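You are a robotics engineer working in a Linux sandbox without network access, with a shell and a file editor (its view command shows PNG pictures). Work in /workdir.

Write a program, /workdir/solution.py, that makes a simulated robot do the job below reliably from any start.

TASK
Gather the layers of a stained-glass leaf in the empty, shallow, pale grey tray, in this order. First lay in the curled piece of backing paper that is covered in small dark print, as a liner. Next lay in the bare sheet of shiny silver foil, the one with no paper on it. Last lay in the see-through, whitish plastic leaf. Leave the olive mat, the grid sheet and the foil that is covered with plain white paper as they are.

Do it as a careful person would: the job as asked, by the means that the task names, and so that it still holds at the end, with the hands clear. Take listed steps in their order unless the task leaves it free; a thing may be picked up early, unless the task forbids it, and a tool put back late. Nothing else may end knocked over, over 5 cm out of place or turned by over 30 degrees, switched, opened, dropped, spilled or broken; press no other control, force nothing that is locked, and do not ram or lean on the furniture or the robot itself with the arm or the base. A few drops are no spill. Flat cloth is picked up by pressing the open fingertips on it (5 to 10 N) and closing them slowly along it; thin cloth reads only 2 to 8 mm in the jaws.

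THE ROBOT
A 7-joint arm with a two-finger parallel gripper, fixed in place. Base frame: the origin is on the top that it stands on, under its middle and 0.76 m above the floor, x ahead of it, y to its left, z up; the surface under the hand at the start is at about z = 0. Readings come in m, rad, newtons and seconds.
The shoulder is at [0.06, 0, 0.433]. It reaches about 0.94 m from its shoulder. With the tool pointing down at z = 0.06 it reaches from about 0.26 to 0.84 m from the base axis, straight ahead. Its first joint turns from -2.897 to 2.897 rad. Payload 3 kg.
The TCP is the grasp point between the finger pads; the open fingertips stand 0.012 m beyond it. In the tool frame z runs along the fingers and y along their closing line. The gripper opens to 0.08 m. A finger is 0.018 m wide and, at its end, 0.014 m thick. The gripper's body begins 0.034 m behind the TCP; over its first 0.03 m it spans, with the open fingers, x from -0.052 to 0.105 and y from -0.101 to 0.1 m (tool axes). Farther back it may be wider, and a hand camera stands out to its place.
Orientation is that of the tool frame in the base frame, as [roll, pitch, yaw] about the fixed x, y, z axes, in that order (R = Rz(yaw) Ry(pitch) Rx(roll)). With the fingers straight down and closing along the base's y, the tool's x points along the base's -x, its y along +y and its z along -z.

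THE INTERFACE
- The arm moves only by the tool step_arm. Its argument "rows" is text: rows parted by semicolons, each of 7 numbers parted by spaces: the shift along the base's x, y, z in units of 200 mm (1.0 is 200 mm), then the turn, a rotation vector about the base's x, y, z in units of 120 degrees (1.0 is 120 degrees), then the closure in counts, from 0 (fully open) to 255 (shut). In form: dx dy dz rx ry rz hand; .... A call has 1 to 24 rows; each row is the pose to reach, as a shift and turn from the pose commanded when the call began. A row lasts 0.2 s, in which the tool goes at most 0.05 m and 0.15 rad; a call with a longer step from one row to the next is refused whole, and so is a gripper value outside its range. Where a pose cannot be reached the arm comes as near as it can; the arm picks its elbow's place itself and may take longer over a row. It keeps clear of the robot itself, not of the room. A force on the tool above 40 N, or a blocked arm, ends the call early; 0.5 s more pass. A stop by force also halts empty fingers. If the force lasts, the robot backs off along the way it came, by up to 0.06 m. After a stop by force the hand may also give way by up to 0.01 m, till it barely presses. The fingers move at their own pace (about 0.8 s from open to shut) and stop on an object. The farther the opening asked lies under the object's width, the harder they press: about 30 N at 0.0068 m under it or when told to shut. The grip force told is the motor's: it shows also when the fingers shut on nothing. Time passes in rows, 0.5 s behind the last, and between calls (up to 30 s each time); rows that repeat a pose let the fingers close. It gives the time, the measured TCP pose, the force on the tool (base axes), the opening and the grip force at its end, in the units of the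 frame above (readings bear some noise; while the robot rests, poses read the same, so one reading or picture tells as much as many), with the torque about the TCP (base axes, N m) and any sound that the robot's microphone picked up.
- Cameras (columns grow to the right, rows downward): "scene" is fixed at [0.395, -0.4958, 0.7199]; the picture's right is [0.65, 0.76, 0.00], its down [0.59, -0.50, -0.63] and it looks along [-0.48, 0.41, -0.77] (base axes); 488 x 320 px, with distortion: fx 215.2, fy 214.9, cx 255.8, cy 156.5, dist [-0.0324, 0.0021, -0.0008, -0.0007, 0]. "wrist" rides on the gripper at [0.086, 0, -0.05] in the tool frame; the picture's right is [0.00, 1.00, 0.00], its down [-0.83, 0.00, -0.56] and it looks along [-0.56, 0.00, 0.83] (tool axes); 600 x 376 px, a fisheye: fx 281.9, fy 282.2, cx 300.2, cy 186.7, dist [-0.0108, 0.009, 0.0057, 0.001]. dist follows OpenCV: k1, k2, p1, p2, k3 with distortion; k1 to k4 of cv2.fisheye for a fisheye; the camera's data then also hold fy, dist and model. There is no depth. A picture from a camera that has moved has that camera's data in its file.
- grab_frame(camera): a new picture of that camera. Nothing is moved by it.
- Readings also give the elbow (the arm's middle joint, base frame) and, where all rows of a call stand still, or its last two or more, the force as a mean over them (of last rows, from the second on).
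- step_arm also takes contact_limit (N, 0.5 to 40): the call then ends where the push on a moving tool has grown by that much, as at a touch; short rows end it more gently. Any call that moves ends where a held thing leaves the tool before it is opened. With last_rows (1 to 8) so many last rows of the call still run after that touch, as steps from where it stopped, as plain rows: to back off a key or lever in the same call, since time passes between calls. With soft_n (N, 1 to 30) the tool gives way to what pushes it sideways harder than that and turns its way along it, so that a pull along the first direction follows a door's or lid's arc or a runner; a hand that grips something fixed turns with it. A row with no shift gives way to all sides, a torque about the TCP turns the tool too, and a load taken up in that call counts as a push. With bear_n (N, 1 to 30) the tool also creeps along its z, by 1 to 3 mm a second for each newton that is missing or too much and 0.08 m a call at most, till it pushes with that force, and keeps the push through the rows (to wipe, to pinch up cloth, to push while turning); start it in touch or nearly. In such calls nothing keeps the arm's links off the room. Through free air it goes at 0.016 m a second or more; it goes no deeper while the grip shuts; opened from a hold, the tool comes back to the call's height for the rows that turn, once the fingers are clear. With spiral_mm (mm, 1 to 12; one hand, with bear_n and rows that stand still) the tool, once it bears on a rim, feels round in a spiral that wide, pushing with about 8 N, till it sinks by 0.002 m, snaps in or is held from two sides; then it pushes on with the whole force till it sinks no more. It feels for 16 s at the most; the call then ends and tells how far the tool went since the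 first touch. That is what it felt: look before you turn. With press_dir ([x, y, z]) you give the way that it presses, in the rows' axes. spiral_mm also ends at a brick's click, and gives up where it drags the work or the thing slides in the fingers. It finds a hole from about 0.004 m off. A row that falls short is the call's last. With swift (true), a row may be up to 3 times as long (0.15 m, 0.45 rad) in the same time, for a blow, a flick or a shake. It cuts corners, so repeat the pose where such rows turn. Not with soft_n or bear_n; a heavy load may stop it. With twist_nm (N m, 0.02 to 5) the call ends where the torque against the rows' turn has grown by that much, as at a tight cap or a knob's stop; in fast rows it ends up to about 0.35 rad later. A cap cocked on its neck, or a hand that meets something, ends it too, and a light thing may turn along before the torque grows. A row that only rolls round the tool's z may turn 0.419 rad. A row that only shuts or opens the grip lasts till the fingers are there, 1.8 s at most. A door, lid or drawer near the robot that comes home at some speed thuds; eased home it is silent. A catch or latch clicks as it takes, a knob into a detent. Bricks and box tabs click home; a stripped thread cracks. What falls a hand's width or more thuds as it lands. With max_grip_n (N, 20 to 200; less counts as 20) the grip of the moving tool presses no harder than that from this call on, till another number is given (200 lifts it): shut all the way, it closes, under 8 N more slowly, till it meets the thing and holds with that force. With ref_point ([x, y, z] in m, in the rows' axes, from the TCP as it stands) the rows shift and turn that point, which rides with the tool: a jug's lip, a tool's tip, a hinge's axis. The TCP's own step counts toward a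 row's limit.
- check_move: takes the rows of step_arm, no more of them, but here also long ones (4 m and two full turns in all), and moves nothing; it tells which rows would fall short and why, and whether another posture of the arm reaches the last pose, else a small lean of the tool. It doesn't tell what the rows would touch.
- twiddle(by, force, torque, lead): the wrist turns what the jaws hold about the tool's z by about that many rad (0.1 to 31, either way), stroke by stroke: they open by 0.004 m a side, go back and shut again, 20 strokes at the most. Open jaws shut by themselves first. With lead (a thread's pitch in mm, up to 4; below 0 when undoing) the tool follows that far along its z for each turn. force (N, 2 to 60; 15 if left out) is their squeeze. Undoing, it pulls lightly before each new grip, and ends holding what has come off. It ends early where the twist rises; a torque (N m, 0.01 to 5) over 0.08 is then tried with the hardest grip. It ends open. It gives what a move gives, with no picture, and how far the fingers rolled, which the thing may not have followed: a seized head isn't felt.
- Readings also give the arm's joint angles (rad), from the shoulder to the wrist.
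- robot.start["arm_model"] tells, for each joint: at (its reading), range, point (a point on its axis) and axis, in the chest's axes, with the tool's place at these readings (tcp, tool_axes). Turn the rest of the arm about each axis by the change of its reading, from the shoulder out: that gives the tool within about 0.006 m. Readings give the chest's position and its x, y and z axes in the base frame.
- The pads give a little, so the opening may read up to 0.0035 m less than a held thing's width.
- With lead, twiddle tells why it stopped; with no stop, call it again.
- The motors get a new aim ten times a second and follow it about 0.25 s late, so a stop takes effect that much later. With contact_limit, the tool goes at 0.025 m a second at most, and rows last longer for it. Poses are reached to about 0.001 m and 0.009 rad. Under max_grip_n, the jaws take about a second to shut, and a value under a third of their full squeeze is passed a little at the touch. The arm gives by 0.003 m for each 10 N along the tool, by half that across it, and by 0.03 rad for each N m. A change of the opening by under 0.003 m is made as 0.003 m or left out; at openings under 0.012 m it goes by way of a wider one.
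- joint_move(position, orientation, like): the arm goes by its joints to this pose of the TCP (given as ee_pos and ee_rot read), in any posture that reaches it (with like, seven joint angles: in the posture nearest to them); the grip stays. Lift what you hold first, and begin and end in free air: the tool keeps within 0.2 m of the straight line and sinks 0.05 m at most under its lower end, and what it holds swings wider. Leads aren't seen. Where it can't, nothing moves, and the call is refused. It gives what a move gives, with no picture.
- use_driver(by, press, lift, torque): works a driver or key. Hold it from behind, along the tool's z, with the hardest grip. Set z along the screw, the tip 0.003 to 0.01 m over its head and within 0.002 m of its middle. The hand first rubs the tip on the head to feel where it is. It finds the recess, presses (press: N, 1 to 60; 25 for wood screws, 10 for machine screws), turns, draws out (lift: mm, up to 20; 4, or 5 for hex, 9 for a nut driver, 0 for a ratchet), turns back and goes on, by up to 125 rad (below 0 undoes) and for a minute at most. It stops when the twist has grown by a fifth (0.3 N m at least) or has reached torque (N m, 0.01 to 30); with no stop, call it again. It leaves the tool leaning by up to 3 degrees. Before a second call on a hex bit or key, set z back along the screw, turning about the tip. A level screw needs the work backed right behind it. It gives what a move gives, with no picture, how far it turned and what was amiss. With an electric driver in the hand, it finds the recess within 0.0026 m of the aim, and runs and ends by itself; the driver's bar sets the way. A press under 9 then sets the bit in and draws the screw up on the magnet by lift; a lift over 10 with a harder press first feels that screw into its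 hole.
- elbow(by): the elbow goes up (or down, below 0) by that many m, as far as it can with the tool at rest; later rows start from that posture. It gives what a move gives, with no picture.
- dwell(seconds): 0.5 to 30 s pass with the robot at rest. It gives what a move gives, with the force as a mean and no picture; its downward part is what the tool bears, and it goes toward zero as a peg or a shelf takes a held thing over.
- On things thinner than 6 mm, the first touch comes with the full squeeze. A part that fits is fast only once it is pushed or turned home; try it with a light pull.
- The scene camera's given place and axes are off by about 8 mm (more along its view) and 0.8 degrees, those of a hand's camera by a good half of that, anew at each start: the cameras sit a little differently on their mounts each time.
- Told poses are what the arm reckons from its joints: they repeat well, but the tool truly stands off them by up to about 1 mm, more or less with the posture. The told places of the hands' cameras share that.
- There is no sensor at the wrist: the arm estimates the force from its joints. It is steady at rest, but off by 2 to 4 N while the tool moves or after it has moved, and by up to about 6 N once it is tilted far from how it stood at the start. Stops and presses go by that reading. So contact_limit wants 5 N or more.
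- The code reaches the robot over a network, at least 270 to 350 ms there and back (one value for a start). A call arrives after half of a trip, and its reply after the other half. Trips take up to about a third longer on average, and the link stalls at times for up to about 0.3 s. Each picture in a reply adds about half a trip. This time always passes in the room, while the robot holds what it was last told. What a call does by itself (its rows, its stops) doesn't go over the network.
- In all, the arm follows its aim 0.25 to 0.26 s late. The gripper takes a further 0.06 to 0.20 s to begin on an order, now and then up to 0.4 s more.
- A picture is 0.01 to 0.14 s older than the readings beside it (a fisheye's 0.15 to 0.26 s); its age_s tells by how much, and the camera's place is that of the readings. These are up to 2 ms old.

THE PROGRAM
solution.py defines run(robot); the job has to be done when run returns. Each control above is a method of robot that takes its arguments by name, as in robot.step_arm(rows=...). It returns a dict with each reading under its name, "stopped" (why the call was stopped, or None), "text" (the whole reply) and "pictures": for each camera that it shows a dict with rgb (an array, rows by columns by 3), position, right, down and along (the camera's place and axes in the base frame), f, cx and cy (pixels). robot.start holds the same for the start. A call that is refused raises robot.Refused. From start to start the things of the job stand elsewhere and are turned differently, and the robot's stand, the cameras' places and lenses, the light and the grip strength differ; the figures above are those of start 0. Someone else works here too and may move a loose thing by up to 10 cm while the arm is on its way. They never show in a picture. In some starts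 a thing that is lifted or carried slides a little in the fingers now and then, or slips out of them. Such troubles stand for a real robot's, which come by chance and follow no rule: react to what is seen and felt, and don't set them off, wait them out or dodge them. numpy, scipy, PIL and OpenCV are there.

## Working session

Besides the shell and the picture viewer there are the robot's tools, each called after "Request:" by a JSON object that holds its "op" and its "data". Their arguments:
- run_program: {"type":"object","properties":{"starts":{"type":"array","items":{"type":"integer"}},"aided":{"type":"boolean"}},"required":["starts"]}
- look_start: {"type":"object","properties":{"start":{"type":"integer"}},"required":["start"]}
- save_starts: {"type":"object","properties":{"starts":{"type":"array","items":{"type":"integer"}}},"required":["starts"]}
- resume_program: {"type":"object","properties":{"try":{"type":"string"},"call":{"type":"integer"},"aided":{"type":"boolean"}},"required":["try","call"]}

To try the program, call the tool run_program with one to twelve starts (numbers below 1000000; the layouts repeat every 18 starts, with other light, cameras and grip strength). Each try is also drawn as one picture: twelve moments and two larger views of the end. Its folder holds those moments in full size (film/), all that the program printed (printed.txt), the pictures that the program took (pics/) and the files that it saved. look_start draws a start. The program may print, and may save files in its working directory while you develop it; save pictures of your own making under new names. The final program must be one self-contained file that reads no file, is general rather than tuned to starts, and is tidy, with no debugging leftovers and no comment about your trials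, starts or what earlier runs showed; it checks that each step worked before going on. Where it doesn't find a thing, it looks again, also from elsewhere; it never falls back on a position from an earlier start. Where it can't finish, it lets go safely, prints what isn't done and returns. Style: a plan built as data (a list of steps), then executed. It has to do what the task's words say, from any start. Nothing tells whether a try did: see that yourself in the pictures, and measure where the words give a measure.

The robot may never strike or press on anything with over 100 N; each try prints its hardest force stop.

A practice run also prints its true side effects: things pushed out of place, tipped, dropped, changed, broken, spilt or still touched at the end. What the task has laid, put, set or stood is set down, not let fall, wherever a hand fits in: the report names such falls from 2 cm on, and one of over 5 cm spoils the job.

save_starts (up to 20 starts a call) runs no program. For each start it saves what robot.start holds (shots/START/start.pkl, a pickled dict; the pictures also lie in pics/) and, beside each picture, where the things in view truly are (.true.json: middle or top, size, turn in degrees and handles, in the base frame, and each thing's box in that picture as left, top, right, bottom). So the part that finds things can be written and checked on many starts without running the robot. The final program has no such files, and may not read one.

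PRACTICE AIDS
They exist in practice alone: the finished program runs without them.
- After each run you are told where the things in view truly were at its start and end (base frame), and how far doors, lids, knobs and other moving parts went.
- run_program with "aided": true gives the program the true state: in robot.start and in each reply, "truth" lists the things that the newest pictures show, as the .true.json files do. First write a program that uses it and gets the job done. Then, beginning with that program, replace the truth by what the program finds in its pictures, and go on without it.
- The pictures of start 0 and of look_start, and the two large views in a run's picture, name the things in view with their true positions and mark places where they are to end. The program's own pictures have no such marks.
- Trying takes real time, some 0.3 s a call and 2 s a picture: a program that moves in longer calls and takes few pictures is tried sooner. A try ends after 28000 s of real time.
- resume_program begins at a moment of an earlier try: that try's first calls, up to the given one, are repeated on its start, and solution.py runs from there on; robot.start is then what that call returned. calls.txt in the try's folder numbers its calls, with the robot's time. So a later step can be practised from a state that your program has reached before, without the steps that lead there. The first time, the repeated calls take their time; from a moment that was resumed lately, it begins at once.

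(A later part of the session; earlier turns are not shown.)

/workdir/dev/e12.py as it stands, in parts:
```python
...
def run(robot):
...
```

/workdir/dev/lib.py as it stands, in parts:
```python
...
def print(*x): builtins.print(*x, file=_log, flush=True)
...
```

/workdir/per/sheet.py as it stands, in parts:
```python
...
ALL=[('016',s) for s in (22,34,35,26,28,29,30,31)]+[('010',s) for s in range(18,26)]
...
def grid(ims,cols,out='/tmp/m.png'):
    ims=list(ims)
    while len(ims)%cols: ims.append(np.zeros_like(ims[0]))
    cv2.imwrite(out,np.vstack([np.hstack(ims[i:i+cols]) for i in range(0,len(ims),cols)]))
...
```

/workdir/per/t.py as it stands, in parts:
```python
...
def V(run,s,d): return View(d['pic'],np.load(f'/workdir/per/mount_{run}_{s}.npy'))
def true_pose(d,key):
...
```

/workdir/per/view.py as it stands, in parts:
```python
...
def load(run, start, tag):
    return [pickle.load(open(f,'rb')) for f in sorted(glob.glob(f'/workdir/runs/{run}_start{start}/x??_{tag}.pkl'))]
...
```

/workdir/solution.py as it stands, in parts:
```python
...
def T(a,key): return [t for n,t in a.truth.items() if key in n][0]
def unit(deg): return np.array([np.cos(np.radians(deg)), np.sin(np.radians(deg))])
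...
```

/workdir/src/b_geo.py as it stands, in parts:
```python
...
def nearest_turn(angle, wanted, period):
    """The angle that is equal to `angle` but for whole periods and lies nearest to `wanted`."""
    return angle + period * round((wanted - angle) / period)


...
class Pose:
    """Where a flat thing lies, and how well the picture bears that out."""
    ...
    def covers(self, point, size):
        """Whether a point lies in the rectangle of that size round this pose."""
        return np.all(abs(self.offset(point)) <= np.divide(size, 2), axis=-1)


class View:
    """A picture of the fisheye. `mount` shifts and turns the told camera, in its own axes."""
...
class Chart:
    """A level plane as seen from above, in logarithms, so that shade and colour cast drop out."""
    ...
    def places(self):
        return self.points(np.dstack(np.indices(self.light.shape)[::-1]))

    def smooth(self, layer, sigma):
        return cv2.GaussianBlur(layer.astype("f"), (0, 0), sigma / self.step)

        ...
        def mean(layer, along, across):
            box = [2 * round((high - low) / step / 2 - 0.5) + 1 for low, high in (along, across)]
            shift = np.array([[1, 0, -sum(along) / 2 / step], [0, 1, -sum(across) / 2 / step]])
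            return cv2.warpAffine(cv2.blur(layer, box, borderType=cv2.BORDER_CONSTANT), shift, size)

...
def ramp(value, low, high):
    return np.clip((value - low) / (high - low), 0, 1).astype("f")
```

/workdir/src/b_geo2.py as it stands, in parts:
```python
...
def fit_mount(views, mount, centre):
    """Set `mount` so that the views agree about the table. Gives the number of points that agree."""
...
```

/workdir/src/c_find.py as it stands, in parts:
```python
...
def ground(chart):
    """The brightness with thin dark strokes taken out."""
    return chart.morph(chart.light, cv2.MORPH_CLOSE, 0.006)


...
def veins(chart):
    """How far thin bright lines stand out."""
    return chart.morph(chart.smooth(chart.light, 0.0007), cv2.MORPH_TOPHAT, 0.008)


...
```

View /workdir/start0/pics/000_scene.png

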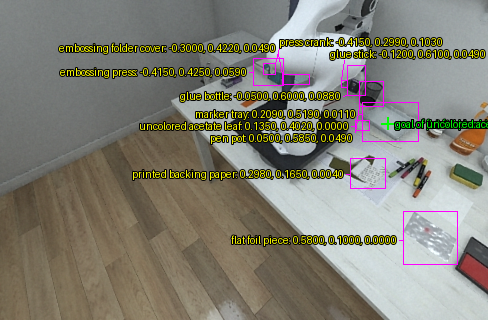

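```bash
cd /workdir; cat per/h.py per/view.py per/sheet.py dev/mk.sh dev/mont.py; ls runs/016_start22; cat runs/016_start26/log.txt
```

```text
exec(open('/workdir/per/t.py').read())
S=ALL[:8]
test(find_tray,'marker tray',['s1','s3','paper','foil','paper_over','tray1','foil_over','leaf_over','leaf_held'],period=180,sets=S)
def hand(d):
    R=Rotation.from_euler('xyz',d['ee_rot']); f=-R.apply([1,0,0]); return Pose(np.array(d['ee_pos'][:2]),np.degrees(np.arctan2(f[1],f[0]))), d['ee_pos'][2]
def g(a,lo,hi): return cv2.cvtColor((ramp(a,lo,hi)*255).astype('u1')[::-1],cv2.COLOR_GRAY2BGR)
ims=[]
for tag in ('paper_held','paper_over','paper_pre','foil_held','tray1','leaf_over','leaf'):
  o=[]
  for run,s in S:
    d=load(run,s,tag)[-1]; v=V(run,s,d); h,z=hand(d); H=Pose(h.at(0.015,-0.055),h.angle)
    c=Chart(v,H.centre,0.06,z-0.02,whole=True); m=H.covers(c.places(),(0.05,0.04)); o.append(f'{ink(c)[m].mean():.2f}')
    if s in (34,28) and tag.startswith('paper'): ims+=[g(c.light+0.2*m,4,5.6),g(ink(c),0,1)]
  print(tag,*o)
for tag in ('leaf_held','leaf_over','leaf_pre','leaf','tray3','tray2','foil_pre'):
  o=[]
  for run,s in S:
    d=load(run,s,tag)[-1]; v=V(run,s,d); h,z=hand(d)
    c=Chart(v,h.centre,0.03,z,0.0005,whole=True); m=Pose(h.at(0.0,0),h.angle).covers(c.places(),(0.024,0.014)); o.append(f'{np.mean(veins(c)[m]):.3f}/{c.pale()[m].mean():.1f}')
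    if s in (34,28) and tag.startswith('leaf_'): ims+=[g(c.light+0.2*m,4,5.6),g(veins(c),0,0.3)]
  print(tag,*o)
grid([cv2.resize(i,(240,240)) for i in ims],8)
import numpy as np, cv2, pickle, glob
from scipy.spatial.transform import Rotation
from scipy.optimize import least_squares

class View:
    """A wrist picture with its camera; `mount` corrects the told place and axes (in camera axes)."""
    def __init__(self, picture, mount):
        self.picture, self.mount = picture, mount
        self.rgb = picture["rgb"]

    def camera(self, mount=None):
        mount = self.mount if mount is None else mount
        axes = np.column_stack([self.picture[k] for k in ("right", "down", "along")])
        return self.picture["position"] + axes @ mount[:3], axes @ Rotation.from_rotvec(mount[3:]).as_matrix()

    def bend(self, angle):
        k, square = self.picture["dist"], angle * angle
        return angle * (1 + square * (k[0] + square * (k[1] + square * (k[2] + square * k[3]))))

    def pixels(self, points):
        eye, axes = self.camera()
        x, y, z = np.moveaxis((points - eye) @ axes, -1, 0)
        aside = np.hypot(x, y) + 1e-12
        angle = np.arctan2(aside, z)
        scale = self.bend(np.minimum(angle, 1.3)) / aside
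        p = self.picture
        return p["cx"] + p["f"] * x * scale, p["cy"] + p["fy"] * y * scale, angle

    def rays(self, points):
        eye, axes = self.camera()
        return (points - eye) @ axes

def load(run, start, tag):
    return [pickle.load(open(f,'rb')) for f in sorted(glob.glob(f'/workdir/runs/{run}_start{start}/x??_{tag}.pkl'))]
def truth(d,key):
    r=[t for t in d['truth'] if key in t['name']]
    return r[0] if r else None
def top(view, centre, half, res=0.001, z=0.0):
    n=int(round(half/res)); a=np.arange(-n,n+1)*res
    X,Y=np.meshgrid(centre[0]+a, centre[1]+a)
    u,v,ang=view.pixels(np.dstack([X,Y,np.full_like(X,z)]))
    im=cv2.remap(view.rgb,u.astype('f'),v.astype('f'),cv2.INTER_CUBIC)
    ok=(ang<1.02)&(u>1)&(u<598)&(v>1)&(v<262)
    return im, ok
import sys; sys.path.insert(0,'/workdir/per')
from view import *
ALL=[('016',s) for s in (22,34,35,26,28,29,30,31)]+[('010',s) for s in range(18,26)]
def V(run,s,d): return View(d['pic'],np.load(f'/workdir/per/mount_{run}_{s}.npy'))
def grid(ims,cols,out='/tmp/m.png'):
    ims=list(ims)
    while len(ims)%cols: ims.append(np.zeros_like(ims[0]))
    cv2.imwrite(out,np.vstack([np.hstack(ims[i:i+cols]) for i in range(0,len(ims),cols)]))
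if __name__=='__main__':
    tag,key,half,res=sys.argv[1],sys.argv[2],float(sys.argv[3]),float(sys.argv[4]); z=float(sys.argv[5]) if len(sys.argv)>5 else 0
    ims=[]
    for run,s in ALL:
        if not load(run,s,tag): continue
        d=load(run,s,tag)[-1]; t=truth(d,key); c=np.array(t['centre'][:2])
        im,ok=top(V(run,s,d),c,half,res,z); im=np.ascontiguousarray(im[...,::-1])
        for k in t.get('own_corners',[]): cv2.circle(im,tuple(np.round((np.array(k[:2])-c+half)/res).astype(int)),2,(0,0,255),-1)
        ims.append(im[::-1])
    grid(ims,4)
#!/bin/bash
cd /workdir; cat dev/lib.py "$@" > solution.py
import sys,cv2,numpy as np,glob
out=sys.argv[1]; cols=int(sys.argv[2]); sc=float(sys.argv[3]); fs=sys.argv[4:]
ims=[]
for f in fs:
    im=cv2.imread(f); 
    if im.shape[:2]!=(376,600): im=cv2.resize(im,(600,376),interpolation=cv2.INTER_CUBIC)
    im=cv2.resize(im,None,fx=sc,fy=sc,interpolation=cv2.INTER_CUBIC if sc>1 else cv2.INTER_AREA)
    cv2.putText(im,f.split('/')[-1][:-4],(5,15),0,0.5,(0,255,255),1); ims.append(im)
while len(ims)%cols: ims.append(np.zeros_like(ims[0]))
cv2.imwrite(out,np.vstack([np.hstack(ims[i:i+cols]) for i in range(0,len(ims),cols)]))
calls.txt
film
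film.png
log.txt
pics
printed.txt
solution.py
x01_s1.pkl
x01_s1.png
x02_s2.pkl
x02_s2.png
x03_s3.pkl
x03_s3.png
x04_s4.pkl
x04_s4.png
x05_paper.pkl
x05_paper.png
x06_hook.pkl
x06_hook.png
x07_paper.pkl
x07_paper.png
x08_paper_pre.pkl
x08_paper_pre.png
x09_paper_held.pkl
x09_paper_held.png
x10_paper_over.pkl
x10_paper_over.png
x11_tray1.pkl
x11_tray1.png
x12_foil.pkl
x12_foil.png
x13_foil_pre.pkl
x13_foil_pre.png
x14_foil_held.pkl
x14_foil_held.png
x15_foil_over.pkl
x15_foil_over.png
x16_tray2.pkl
x16_tray2.png
x17_leaf.pkl
x17_leaf.png
x18_leaf_pre.pkl
x18_leaf_pre.png
x19_leaf_closed.pkl
x19_leaf_closed.png
x20_leaf_held.pkl
x20_leaf_held.png
x21_leaf_over.pkl
x21_leaf_over.png
x22_tray3.pkl
x22_tray3.png
variants 2 0
down     t28 p[275.8, 136.5, 19.1] r-2 F[-1.1, 2.1, 1.9] w55.0 g0.0 
closed   t32 p[275.6, 136.2, 19.0] r-2 F[-0.5, 2.2, 1.6] w5.8 g0.0  print c[314, 167, 6] top24 o0.79 [[279,118,9],[378,123,1],[373,217,0],[305,204,4]]
up       t36 p[295.5, 136.2, 84.2] r-2 F[-1.3, 0.6, -0.4] w5.8 g0.3  print c[333, 166, 66] top90 o0.76 [[299,118,74],[395,122,54],[390,215,45],[325,204,67]]
done     t54 p[204.3, 515.9, 170.2] r+2 F[-0.6, -0.2, 0.6] w79.8 g0.1  print c[193, 522, 7] top21 o0.77 [[244,499,5],[230,589,4],[137,574,4],[152,506,5]]
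[0.204 0.536] 6.0
press    t66 p[580.8, 100.4, 13.3] r+0 F[-0.8, 0.6, 7.6] w65.8 g0.0 
closed   t72 p[581.4, 100.2, 13.2] r-4 F[-0.7, 0.5, 7.5] w1.6 g35.9  flat  c[583, 100, 4] top23 o0.76 [[544,48,0],[631,54,0],[623,153,1],[534,144,7]]
up       t76 p[579.7, 100.2, 89.8] r-2 F[0.6, 1.1, 1.0] w1.6 g36.3  flat  c[580, 100, 70] top100 o0.64 [[551,48,51],[619,53,48],[610,152,47],[536,144,59]]
low      t86 p[201.3, 562.1, 20.2] r-0 F[1.7, -1.2, 0.3] w1.6 g35.8  flat  c[202, 562, 10] top31 o0.73 [[165,509,5],[252,518,5],[241,617,4],[152,604,4]]
let      t93 p[201.0, 562.3, 17.8] r-0 F[1.2, -0.9, 0.3] w12.4 g0.1 
press    t96 p[201.5, 562.9, 17.4] r-1 F[0.5, -2.2, 8.2] w12.2 g0.0 
spread   t102 p[201.5, 563.0, 17.7] r-1 F[0.6, -1.0, -0.2] w21.5 g0.1  flat  c[203, 563, 8] top26 o0.9 [[157,508,4],[262,520,6],[251,618,4],[143,604,10]]
press    t104 p[201.6, 562.5, 17.4] r-0 F[0.7, -1.5, 8.1] w21.3 g0.2 
spread   t111 p[201.6, 562.5, 17.7] r+0 F[0.4, -0.6, 0.0] w30.4 g0.0  flat  c[203, 562, 8] top23 o0.96 [[152,507,5],[267,520,7],[255,618,5],[139,603,10]]
press    t113 p[201.9, 562.7, 17.3] r+0 F[-0.5, -2.4, 9.1] w30.3 g0.0 
spread   t120 p[201.8, 562.5, 17.5] r+0 F[-0.1, -0.5, -0.4] w39.4 g0.1  flat  c[203, 562, 8] top20 o1.0 [[148,507,6],[270,520,7],[259,619,6],[135,603,10]]
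press    t122 p[201.6, 562.5, 17.3] r+1 F[0.4, -0.2, 7.2] w39.1 g0.0 
spread   t128 p[201.6, 562.5, 17.6] r+0 F[0.3, -0.5, -0.1] w48.4 g0.0  flat  c[199, 562, 7] top18 o1.0 [[143,507,7],[268,520,6],[256,619,7],[130,602,10]]
press    t131 p[201.1, 562.3, 17.3] r+0 F[-0.7, -1.5, 9.7] w48.3 g0.1 
spread   t137 p[201.0, 562.0, 17.5] r+0 F[-0.3, -1.4, 0.4] w57.4 g0.1  flat  c[198, 561, 6] top13 o1.0 [[139,506,7],[271,520,9],[260,618,7],[126,601,10]]
press    t140 p[201.5, 562.4, 17.3] r+2 F[-1.0, -3.4, 9.3] w57.3 g0.1 
spread   t141 p[201.5, 562.3, 17.5] r+2 F[0.4, -1.6, 0.4] w66.3 g0.1  flat  c[196, 561, 6] top13 o1.0 [[136,506,7],[268,520,9],[257,618,6],[123,601,10]]
done     t147 p[203.5, 515.7, 169.2] r-6 F[-0.6, 0.5, 1.0] w80.0 g0.1  print c[191, 521, 7] top21 o0.78 [[242,498,5],[228,587,4],[135,573,4],[150,506,5]] flat  c[194, 561, 7] top15 o1.0 [[136,505,4],[265,519,8],[253,617,5],[124,601,11]]
press    t156 p[141.1, 402.6, 12.9] r+12 F[-0.5, -3.6, 13.2] w58.0 g0.2 
closed   t161 p[142.4, 403.7, 14.7] r+14 F[0.1, 1.3, 2.3] w28.1 g1.4 in row 5: the force on the tool passe aceta c[141, 406, 11] top25 o0.79 [[117,394,0],[145,374,23],[156,413,5],[138,438,6]]
closed2  t163 p[142.5, 403.3, 13.3] r+13 F[1.0, 1.7, 4.4] w28.1 g1.2  aceta c[141, 405, 9] top23 o0.8 [[117,394,0],[144,374,21],[156,413,3],[139,438,4]]
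lift     t167 p[141.9, 403.3, 60.2] r+11 F[-0.3, -1.1, -0.2] w28.1 g1.1  aceta c[135, 401, 50] top65 o0.8 [[116,383,31],[144,371,65],[154,413,50],[126,431,38]]
down     t173 p[202.5, 547.7, 32.4] r+11 F[-0.1, 0.9, 2.8] w28.1 g0.6  aceta c[194, 545, 23] top36 o0.85 [[173,529,6],[206,515,36],[214,557,22],[183,576,14]]
done     t180 p[203.6, 515.6, 170.1] r+11 F[-0.3, 0.4, 0.2] w78.0 g0.0  print c[185, 526, 7] top21 o0.78 [[235,501,5],[225,591,4],[131,580,4],[143,512,4]] flat  c[182, 565, 8] top17 o1.0 [[119,514,6],[251,518,10],[246,617,8],[114,610,16]] aceta c[184, 543, 11] top14 o1.0 [[153,529,9],[200,511,10],[210,556,6],[171,574,14]]
(array([0.204, 0.541]), 5.0)
```

```bash
cd /workdir; python dev/mont.py /tmp/m.png 3 0.9 runs/016_start{26,34,35,28}/x??_tray{1,2,3}.png 2>/dev/null; python - <<'E'
import glob,subprocess
fs=[]
for s in (26,34,35,28):
    for t in (1,2,3): fs+=glob.glob(f'/workdir/runs/016_start{s}/x??_tray{t}.png')
subprocess.run(['python','/workdir/dev/mont.py','/tmp/m.png','3','1.0']+fs)
E
cat shots/*/pics/*scene.true.json 2>/dev/null | head -c 3000; ls shots
```

```text
{"time_s": 0.0, "things": [{"name": "printed backing paper", "centre": [0.298, 0.165, 0.004], "corners": [[0.356, 0.213, 0.0], [0.256, 0.211, 0.009], [0.258, 0.117, 0.009], [0.357, 0.119, 0.001]], "top_z": 0.011, "own_corners": [[0.289, 0.118, 0.01], [0.357, 0.119, 0.001], [0.356, 0.213, 0.0], [0.287, 0.212, 0.01]], "lies_open": 0.77, "box": [350, 158, 385, 188]}, {"name": "marker tray", "centre": [0.209, 0.519, 0.011], "size": [0.19, 0.18, 0.022], "yaw": 175.0, "tilt": 0, "foot_top_z": [0.0, 0.022], "box": [362, 102, 418, 141]}, {"name": "flat foil piece", "centre": [0.58, 0.1, 0.0], "corners": [[0.646, 0.155, 0.0], [0.507, 0.145, 0.0], [0.514, 0.045, 0.0], [0.653, 0.055, 0.0]], "top_z":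 0.0, "own_corners": [[0.514, 0.045, 0.0], [0.653, 0.055, 0.0], [0.646, 0.155, 0.0], [0.507, 0.145, 0.0]], "lies_open": 1.0, "box": [403, 211, 457, 264]}, {"name": "uncolored acetate leaf", "centre": [0.135, 0.402, 0.0], "corners": [[0.141, 0.437, 0.0], [0.101, 0.401, 0.0], [0.13, 0.367, 0.0], [0.164, 0.386, 0.0]], "top_z": 0.0, "own_corners": [[0.101, 0.393, 0.0], [0.145, 0.367, 0.0], [0.164, 0.41, 0.0], [0.127, 0.436, 0.0]], "lies_open": 1.0, "box": [355, 120, 369, 130]}, {"name": "glue bottle", "centre": [-0.05, 0.6, 0.088], "size": [0.066, 0.042, 0.175], "yaw": 0.0, "tilt": 0, "foot_top_z": [0.0, 0.175], "box": [347, 65, 365, 95]}, {"name": "glue stick", "centre": [-0.12, 0.61, 0.049], "size": [0.025, 0.024, 0.097], "yaw": 0.0, "tilt": 0, "foot_top_z": [0.0, 0.097], "box": [341, 80, 347, 87]}, {"name": "pen pot", "centre": [0.05, 0.585, 0.049], "size": [0.08, 0.08, 0.098], "yaw": 0.0, "tilt": 0, "foot_top_z": [0.0, 0.098], "box": [359, 81, 383, 106]}, {"name": "pencil", "centre": [-0.07, 0.4, 0.004], "size": [0.172, 0.008, 0.008], "yaw": 80.0, "tilt": 0, "foot_top_z": [0.0, 0.008]}, {"name": "tape dispenser", "centre": [-0.27, 0.595, 0.036], "size": [0.15, 0.058, 0.072], "yaw": 0.0, "tilt": 0, "foot_top_z": [0.0, 0.072]}, {"name": "embossing folder cover", "centre": [-0.3, 0.422, 0.049], "handles": [[-0.3, 0.359, 0.049]], "moves": "turns", "axis": [-1.0, 0.0, 0.0], "pivot": [-0.415, 0.489, 0.049], "now": -0.0, "shut_open": [0.0, 99.0], "box": [282, 74, 309, 84]}, {"name": "press bed", "centre": [-0.3, 0.425, 0.04], "moves": "slides", "axis": [-1.0, 0.0, 0.0], "now": 0.0, "shut_open": [0.0, 0.23]}, {"name": "eraser", "centre": [-0.12, 0.285, 0.006], "size": [0.062, 0.022, 0.012], "yaw": 15.0, "tilt": 0, "foot_top_z": [0.0, 0.012]}, {"name": "embossing press", "centre":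 [-0.415, 0.425, 0.059], "size": [0.41, 0.194, 0.118], "yaw": 0.0, "tilt": 0, "foot_top_z": [0.0, 0.118], "box": [253, 58, 283, 85]}, {"name": "press crank", "centre": [-0.415, 0.299, 0.103], "handles": [[-0.415, 0.28, 0.121]], "moves": "turns", "axis": [0.0, 1.0, 0.0], "pivot": [-0.415, 0.325, 0.071], "now": 0.0, "shut_open": [0.0, 360.0], "box": [263, 63, 275, 74]}]}{"time_s": 0.0, "things": [{"name": "printed backing paper", "centre": [0.298, 0.115, 0.004], "corners": [[0.356, 0.163, 0.0], [0.0
1
10
11
12
13
14
15
16
17
2
3
4
5
6
7
8
9
```

View /tmp/m.png

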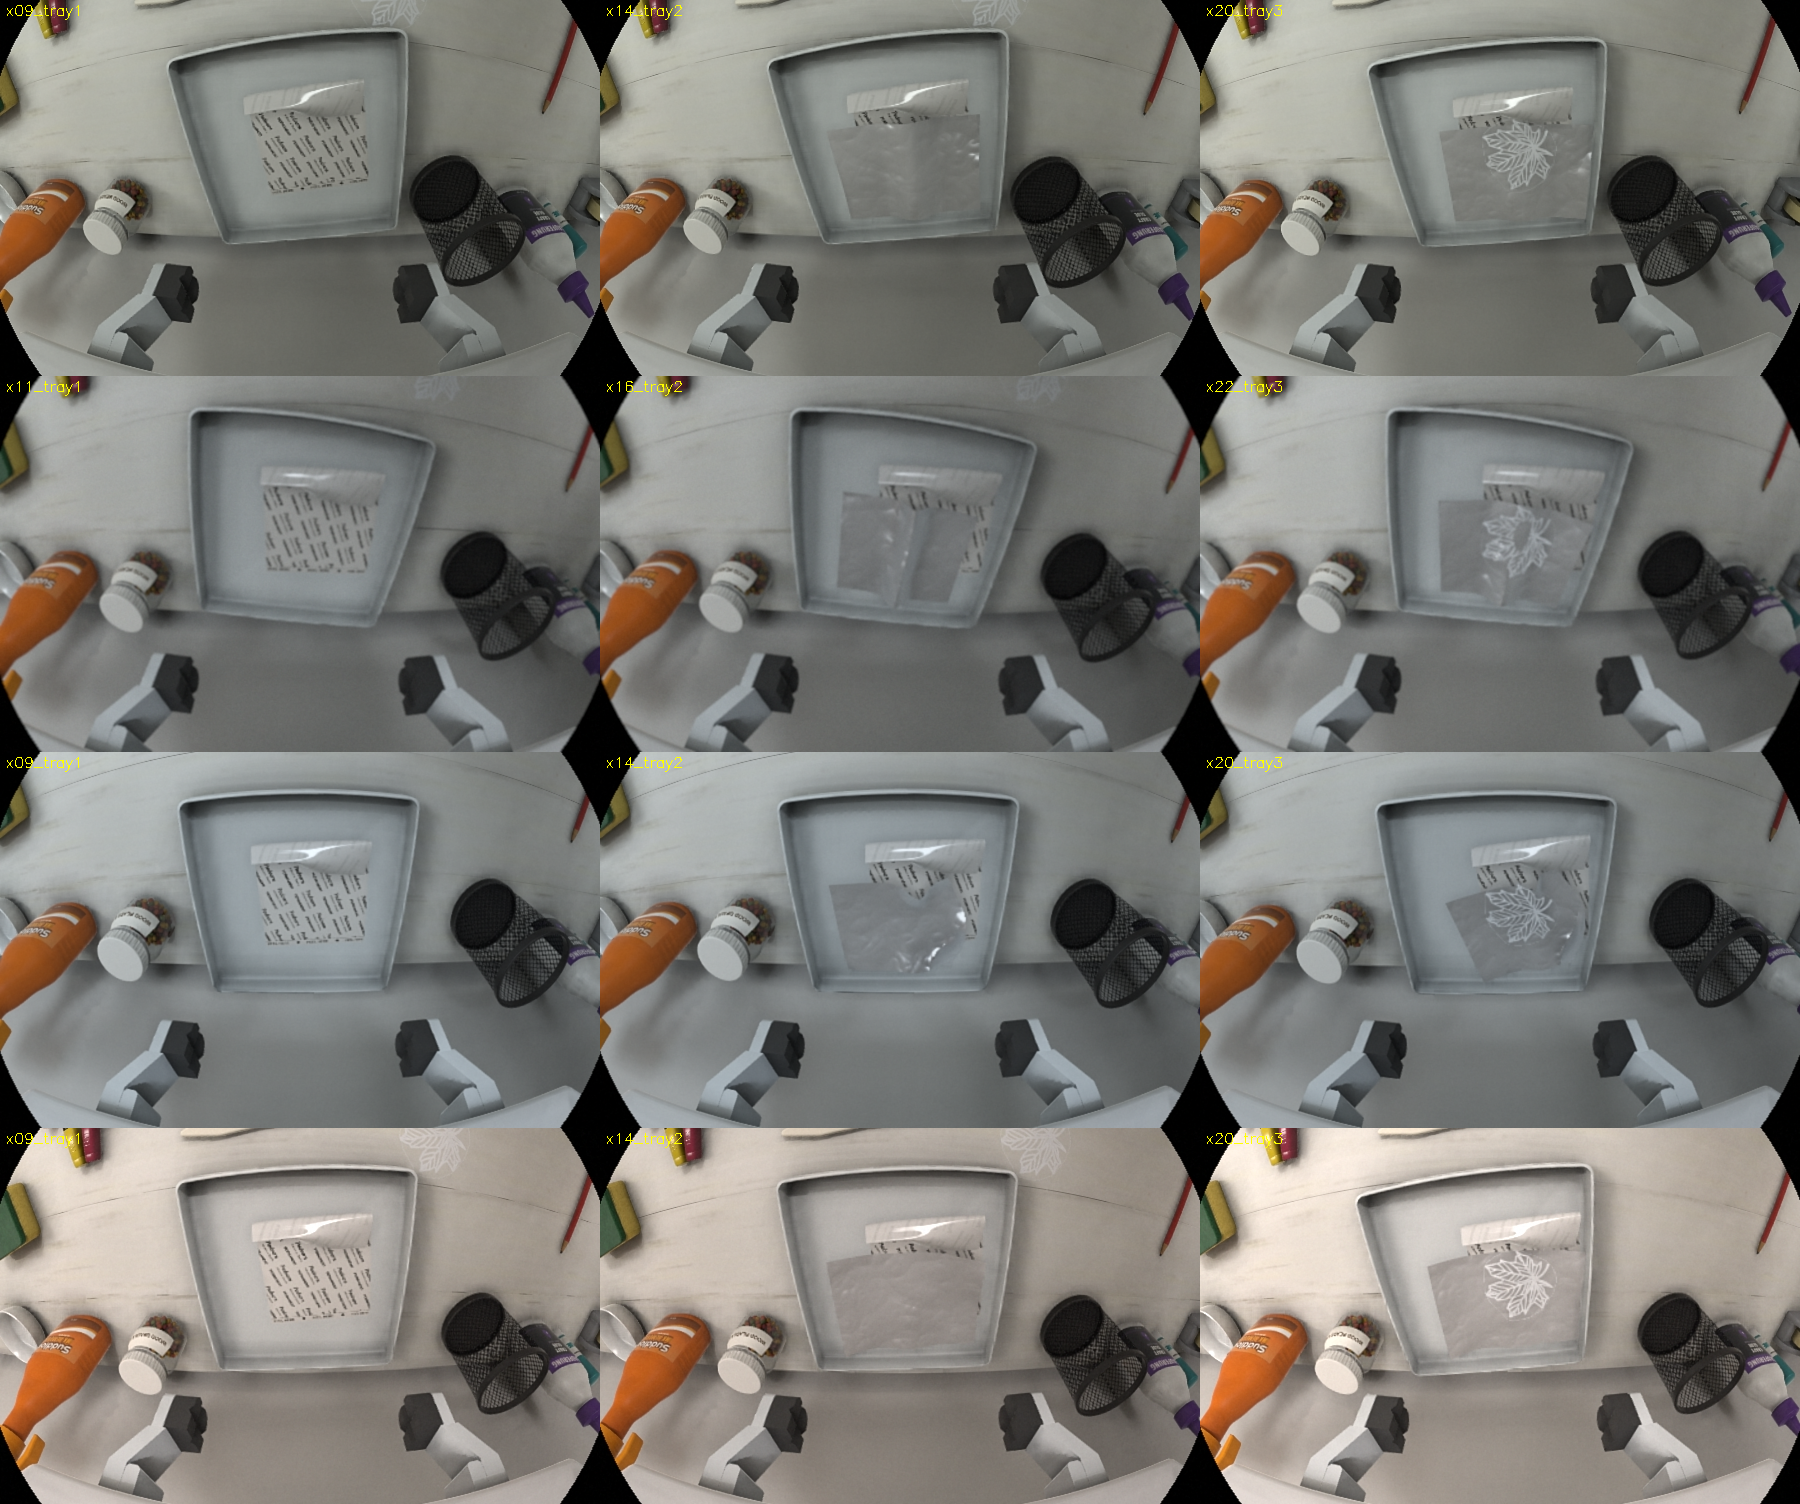

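```bash
cd /workdir; python - <<'E'
import glob,subprocess
fs=[]
for s in (26,34,35):
    for t in ('paper_held','paper_over','foil_over'): fs+=glob.glob(f'/workdir/runs/016_start{s}/x??_{t}.png')
subprocess.run(['python','/workdir/dev/mont.py','/tmp/m.png','3','0.9']+fs)
E
cat runs/0*/log.txt 2>/dev/null | grep -o "in row.*" | cut -c1-60 | sed 's/[0-9]\+/N/g' | sort | uniq -c | sort -rn | head; grep -h -i "left the\|force on the" -r runs/*/printed.txt runs/*/calls.txt | cut -c1-260 | sed 's/.*stop/stop/' | sort | uniq | head -8; head -c 900 runs/016_start26/calls.txt; cat runs/016_start26/printed.txt | head
```

```text
     29 in row N: the force on the tool passed its limit at N N (th
     26 in row N: the force on the tool changed by 
     24 in row N:
      5 in row N: the force on the tool changed by c[N.N, N.N, N
      4 in row N: the force on the tool passed its 
      3 in row N: the held thing left the tool; th 
      2 in row N: the force on the tool changed by c[N.N, N.N, N.
      1 in row N: the held thing left the too print c[N, N, N] 
      1 in row N: the force on the tool passe aceta c[N, N, N] t
      1 in row N: the force on the tool passe aceta c[N, N, N] 
stop); the commanded pose is 
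stopped in row 4: the force on the tool changed by as much as was asked; the commanded pose now lies on the row's line, as far 
stopped in row 4: the held thing left the tool; th c[0.136, 0.404, 0.006] top 0.015 open 0.95 z[0.0, 0.01, 0.0, 0.007]
stopped in row 5: the force on the tool changed by 
stopped in row 5: the force on the tool changed by as much as was asked; the commanded pose now lies on the row's line, as far al
stopped in row 5: the force on the tool changed by as much as was asked; the commanded pose now lies on the row's line, as far alon
stopped in row 5: the held thing left the tool; th c[0.125, 0.404, 0.01] top 0.025 open 0.65 z[0.005, 0.004, 0.0, 0.022]
stopped in row 6: the force on the tool changed by 
1 0.9 s step_arm
2 4.2 s step_arm
3 5.3 s step_arm
4 5.6 s grab_frame
5 8.2 s step_arm
6 9.3 s step_arm
7 9.6 s grab_frame
8 12.3 s step_arm
9 13.3 s step_arm
10 13.7 s grab_frame
11 16.7 s step_arm
12 17.8 s step_arm
13 18.1 s grab_frame
14 21.1 s step_arm
15 22.2 s step_arm
16 22.5 s grab_frame
17 24.1 s step_arm
18 25.2 s step_arm
19 25.6 s grab_frame
20 27.5 s step_arm
21 32.3 s step_arm
22 33.8 s step_arm
23 35.2 s step_arm
24 36.3 s step_arm
25 36.6 s grab_frame
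26 40.3 s step_arm
27 41.3 s step_arm
28 41.7 s grab_frame
29 43.1 s step_arm
30 44.8 s step_arm
31 47.4 s step_arm
32 49.1 s step_arm
33 52.6 s step_arm
34 53.6 s step_arm
35 54.0 s grab_frame
36 58.0 s step_arm
37 59.0 s step_arm
38 59.4 s grab_frame
39 61.1 s step_arm
40 62.1 s step_arm
41 62.5 s grab_frame
42 64.1 s step_arm
43 65.8 s step_arm
44 72.0 s step_arm
45 73.5 s step_arm
46 75.1 s step_arm
47 76.2 s step_arm
4
```

View /tmp/m.png

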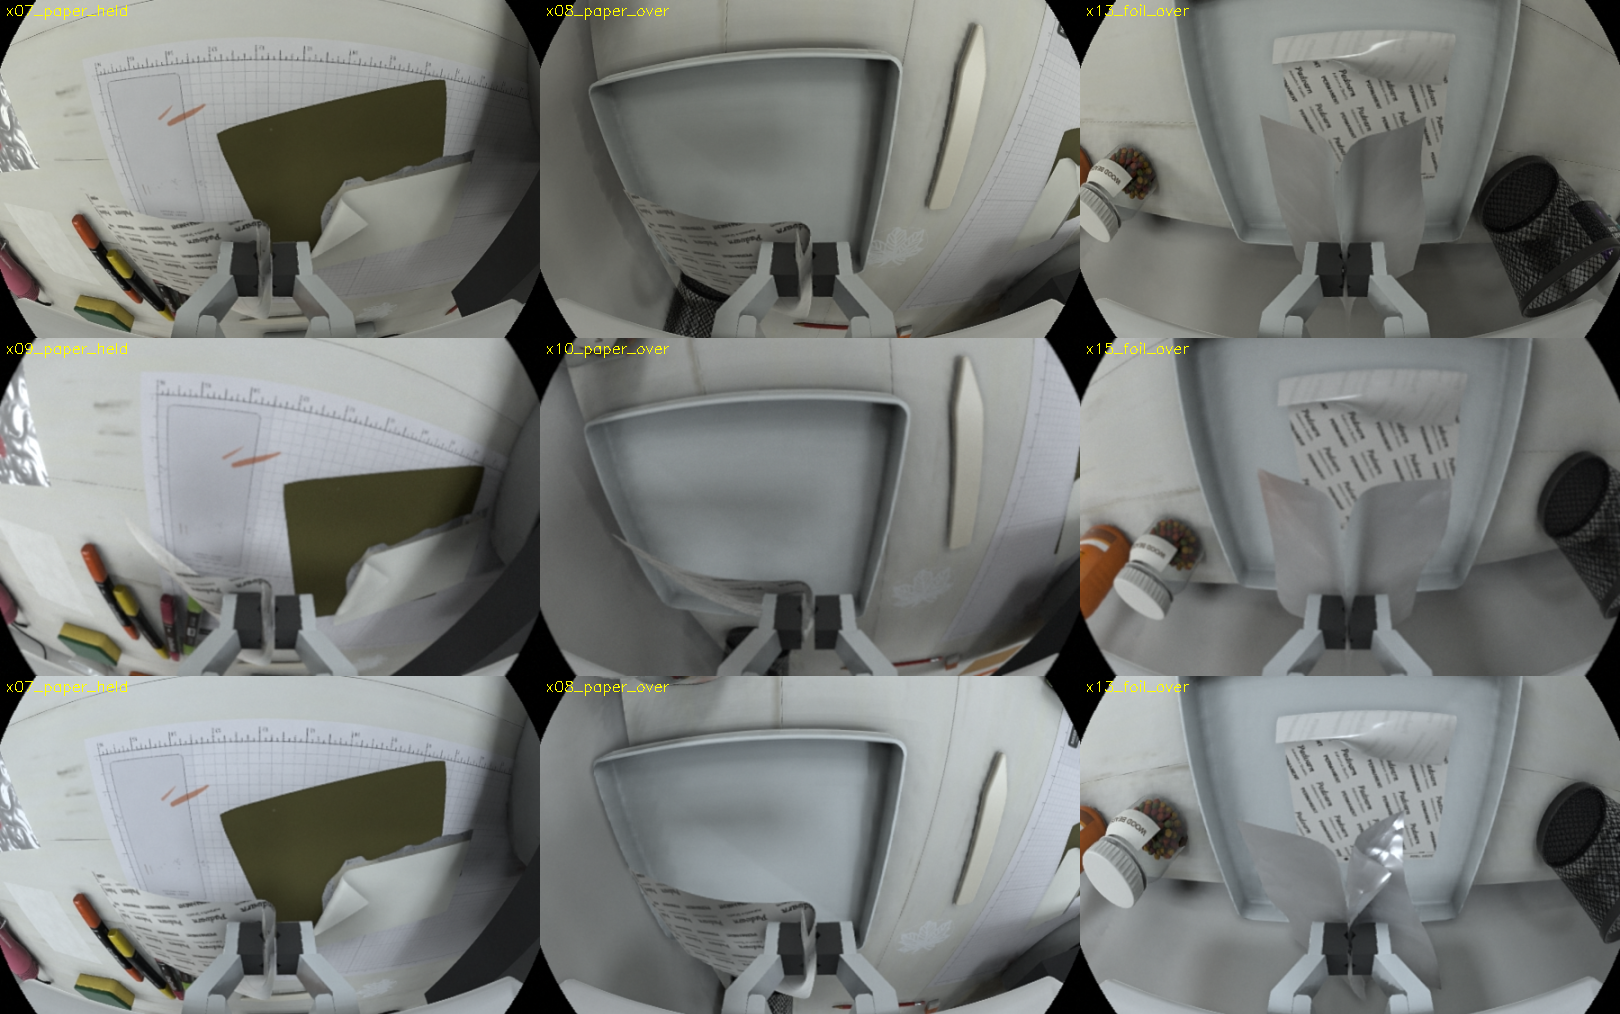

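```bash
cd /workdir; cat > per/h2.py <<'E'
exec(open('/workdir/per/t.py').read())
S=ALL[:8]
def hand(d):
    R=Rotation.from_euler('xyz',d['ee_rot']); f=-R.apply([1,0,0]); return Pose(np.array(d['ee_pos'][:2]),np.degrees(np.arctan2(f[1],f[0]))), d['ee_pos'][2]
def g(a,lo,hi): return cv2.cvtColor((ramp(a,lo,hi)*255).astype('u1')[::-1],cv2.COLOR_GRAY2BGR)
ims=[]
for tag in ('paper_held','paper_over','foil_held','tray1','leaf_over','leaf','foil'):
  o=[]
  for run,s in S:
    d=load(run,s,tag)[-1]; v=V(run,s,d); h,z=hand(d); H=Pose(h.at(-0.007,-0.016),h.angle)
    c=Chart(v,h.centre,0.05,z-0.012,0.0005,whole=True); m=H.covers(c.places(),(0.012,0.026)); o.append(f'{(ground(c)-c.light)[m].mean():.3f}')
    if tag.startswith('paper'): ims+=[g(c.light+0.3*m,3.5,5.6),g(ground(c)-c.light,0,0.3)]
  print(tag,*o)
grid([cv2.resize(i,(200,200)) for i in ims],8)
E
python per/h2.py
```

```text
paper_held 0.113 0.095 0.113 0.120 0.105 0.120 0.107 0.106
paper_over 0.114 0.080 0.116 0.132 0.109 0.143 0.124 0.118
foil_held 0.056 0.042 0.017 0.042 0.040 0.037 0.038 0.037
tray1 0.021 0.016 0.006 0.007 0.009 0.019 0.019 0.008
leaf_over 0.111 0.072 0.075 0.063 0.066 0.069 0.075 0.064
leaf 0.044 0.048 0.071 0.055 0.091 0.079 0.064 0.043
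foil 0.018 0.011 0.008 0.010 0.010 0.013 0.012 0.008
```

View /tmp/m.png

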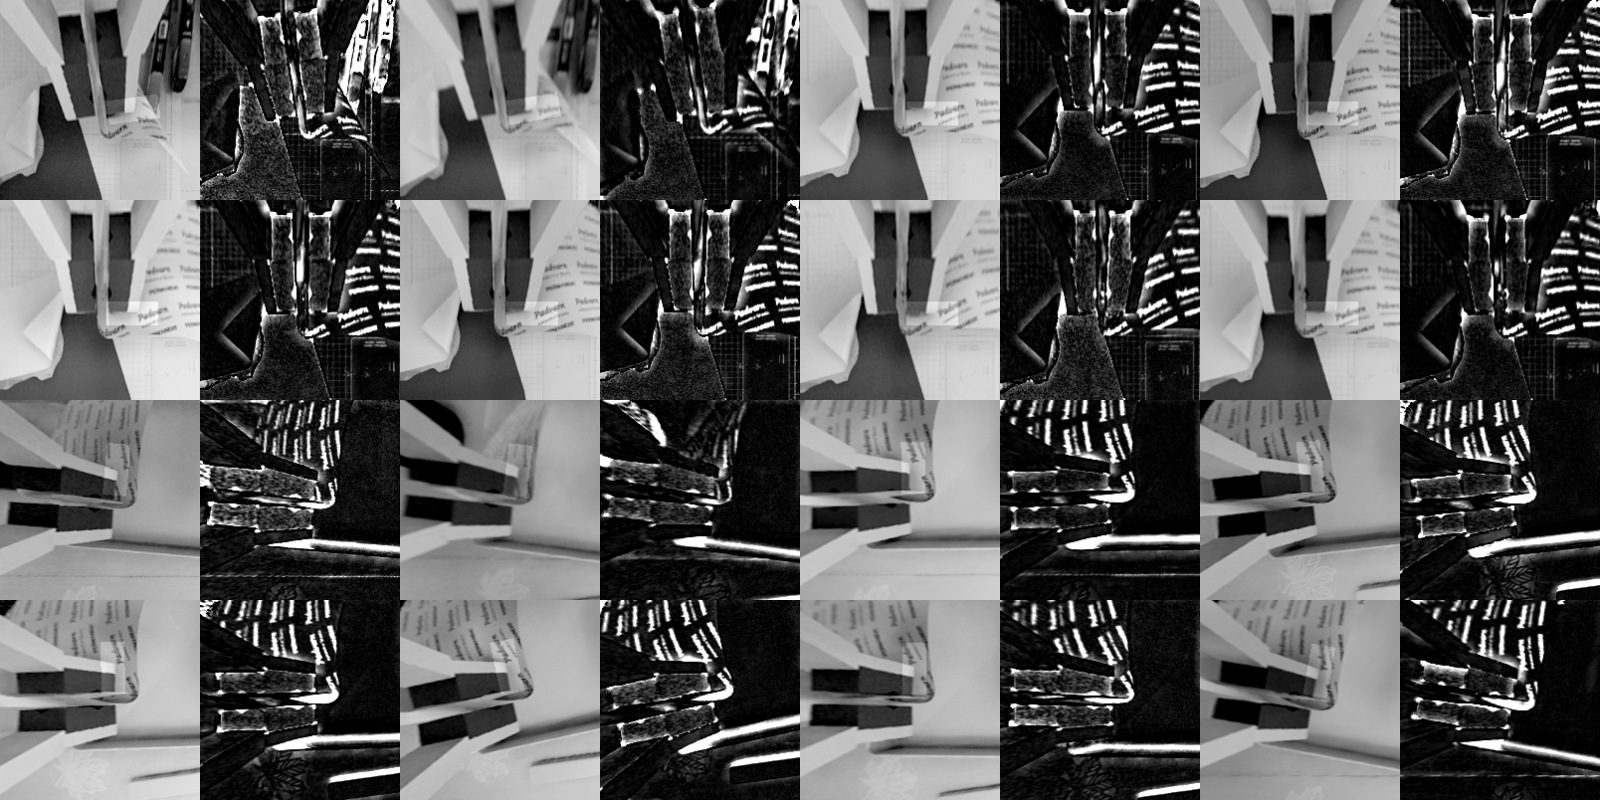

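```bash
cd /workdir; cp solution.py dev/aided_e12_solution.py
cat > src/d_hand.py <<'E'
# ---------------------------------------------------------------- the arm and its camera

class Setback(Exception):
    """A step did not work."""


class Hand:
    """The gripper, moved to whole poses. `aim` is its commanded x, y, z, yaw and opening."""

    def __init__(self, robot):
        self.robot, self.reading, self.roll = robot, robot.start, 0.0
        self.aim = np.array([0.0, 0.0, 0.0, AHEAD, self.reading["gripper_width"]])
        self.adopt()

    def adopt(self):
        """Go on from the measured pose."""
        self.turn = Rotation.from_euler("xyz", self.reading["ee_rot"])
        yaw = self.turn.as_euler("ZXY", degrees=True)[0]
        self.aim[:4] = *self.reading["ee_pos"], nearest_turn(yaw, self.aim[3], 360)

    def pose(self):
        return Pose(self.aim[:2].copy(), self.aim[3])

    def height(self):
        return self.reading["ee_pos"][2]

    def turn_for(self, yaw):
        return Rotation.from_euler("ZXY", [yaw, self.roll, 180], degrees=True)

    def rows(self, aims):
        lines = []
        for *place, yaw, opening in aims:
            shift = (place - self.aim[:3]) / 0.2
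            turn = (self.turn_for(yaw) * self.turn.inv()).as_rotvec(degrees=True) / 120
            counts = round(255 * np.clip(1 - opening / OPEN, 0, 1))
            lines.append(" ".join(f"{value:.5f}" for value in (*shift, *turn)) + f" {counts}")
        return "; ".join(lines)

    def reaches(self, pose, heights):
        aims = [[*pose.centre, z, pose.angle, self.aim[4]] for z in heights]
        return "would fall short" not in self.robot.check_move(rows=self.rows(aims))

    def send(self, aims, options):
        self.reading = self.robot.step_arm(rows=self.rows(aims), **options)
        jaws_moved = aims[-1][4] != self.aim[4]
        self.aim, self.turn = aims[-1].copy(), self.turn_for(aims[-1][3])
        done = not self.reading["stopped"] and "out of reach" not in self.reading["text"]
        if not done or "bear_n" in options:
            self.adopt()
        if not done and jaws_moved:
            self.aim[4] = self.reading["gripper_width"]
        return done

    def move(self, xy=(None, None), z=None, yaw=None, opening=None, step=0.04, rows=1, **options):
        """Go straight there, in at least so many rows. Tells whether the arm got through."""
        goal = np.array([now if new is None else new for now, new in zip(self.aim, (*xy, z, yaw, opening))])
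        way = goal - self.aim
        count = int(np.ceil(max(rows, np.linalg.norm(way[:3]) / step, abs(way[3]) / 6.5)))
        aims = np.linspace(self.aim, goal, count + 1)[1:]
        return all(self.send(aims[first:first + 24], options) for first in range(0, count, 24))

    def go(self, *goal, **options):
        """A move that has to get through."""
        if not self.move(*goal, **options):
            raise Setback(self.reading["stopped"] or "the place is out of reach")

    def lower(self, z):
        """Go straight down, gently enough to stop on whatever may be in the way."""
        self.go(z=z, step=0.005, contact_limit=10)

    def press(self, give):
        """Set the fingertips on what lies just under them, so hard that the arm gives by that much."""
        for _ in range(7):
            if abs(self.height() - give - self.aim[2]) < 0.0005:
                return
            self.go(z=self.height() - give, step=0.002)
        raise Setback("the fingertips meet nothing")

    def lift_off(self):
        """Leave a contact slowly, and level the hand."""
        self.move(z=self.height() + 0.013, step=0.004)
        self.adopt()
        self.roll = 0.0


class Bench:
    """What the robot knows of the table, and how it looks for things there."""

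    def __init__(self, robot):
        self.robot, self.hand = robot, Hand(robot)
        self.mount, self.views = np.zeros(6), []
        self.tray = None

    def look(self, *pose):
        if pose:
            self.hand.go(*pose)
        self.hand.move()
        return View(self.robot.grab_frame(camera="wrist")["pictures"]["wrist"], self.mount)

    def look_at(self, centre, z, yaw=AHEAD):
        outward = centre - 0.01 * unit(yaw) - SHOULDER
        return self.look(SHOULDER + outward * np.clip(np.linalg.norm(outward), *REACH) / np.linalg.norm(outward), z, yaw)

    def survey(self):
        """Look over the table, and learn from the overlaps how the camera truly sits."""
        self.hand.go(z=SURVEY_HEIGHT, opening=OPEN)
        self.views, self.mount[:] = [], 0.0
        for xy, yaw in LOOKOUTS:
            self.views.append(self.look(xy, SURVEY_HEIGHT, yaw))
            middle = np.mean([view.middle() for view in self.views], axis=0)
            if len(self.views) >= 4 and fit_mount(self.views, self.mount, middle) >= 50:
                return
        raise Setback("the views of the table do not agree")

    def sightings(self, find):
        """Where a thing may be: by the survey, and then by new looks from every lookout."""
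        def search(view):
            return find(view, view.middle(), 0.35)

        yield max(map(search, self.views), key=lambda pose: pose.rating)
        for xy, yaw in LOOKOUTS:
            yield search(self.look(xy, SURVEY_HEIGHT, yaw))

    def locate(self, find, heights, last=None):
        """Find a thing and make sure of it from the given heights. Gives its pose and the last view."""
        yaws = itertools.cycle((AHEAD, AHEAD - 45, AHEAD, AHEAD + 45))
        for pose in itertools.chain([last] if last else [], self.sightings(find)):
            if pose.rating < 1:
                continue
            yaw = next(yaws)
            for z in heights:
                view = self.look_at(pose.centre, z, yaw)
                pose = find(view, pose.centre, 0.12)
                if pose.rating < 1:
                    self.hand.go(z=heights[0])
                    break
            else:
                return pose, view
        raise Setback("it is nowhere to be seen")

    def locate_tray(self):
        """Look down into the tray. Gives that view."""
        tray, view = self.locate(find_tray, [TRAY_VIEW_HEIGHT], self.tray)
        self.note_tray(tray)
        return view

    def note_tray(self, tray):
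        self.tray = Pose(tray.centre, nearest_turn(tray.angle, self.tray.angle if self.tray else AHEAD, 90), tray.rating)

    def holds(self, pose, size):
        """Whether all of a rectangle lies within the tray."""
        corners = [pose.at(x * size[0], y * size[1]) for x, y in itertools.product((-0.5, 0.5), repeat=2)]
        return bool(self.tray.covers(np.array(corners), TRAY_INSIDE).all())


E
cat > per/h3.py <<'E'
exec(open('/workdir/per/t.py').read())
S=ALL[:8]
def g(a,lo,hi): return cv2.cvtColor((ramp(a,lo,hi)*255).astype('u1')[::-1],cv2.COLOR_GRAY2BGR)
ims=[]
for tag in ('tray1','tray2','tray3'):
  a=[];b=[];c_=[]
  for run,s in S:
    d=load(run,s,tag)[-1]; v=V(run,s,d); T=true_pose(d,'marker tray')
    c=Chart(v,T.centre,0.11,0.005); inside=T.covers(c.places(),(0.16,0.16))
    floor=np.percentile(c.blue[inside],85)
    grey=ramp(floor-c.blue,0.012,0.03)*inside
    busy=ramp(c.smooth(ink(c),0.004),0.03,0.1)
    a.append(g(grey*(1-busy),0,1)); b.append(g(ramp(veins(c),0.03,0.1),0,1))
  ims+=a+b
grid([cv2.resize(i,(200,200)) for i in ims],8)
E
python per/h3.py
```

```text
(no output)
```

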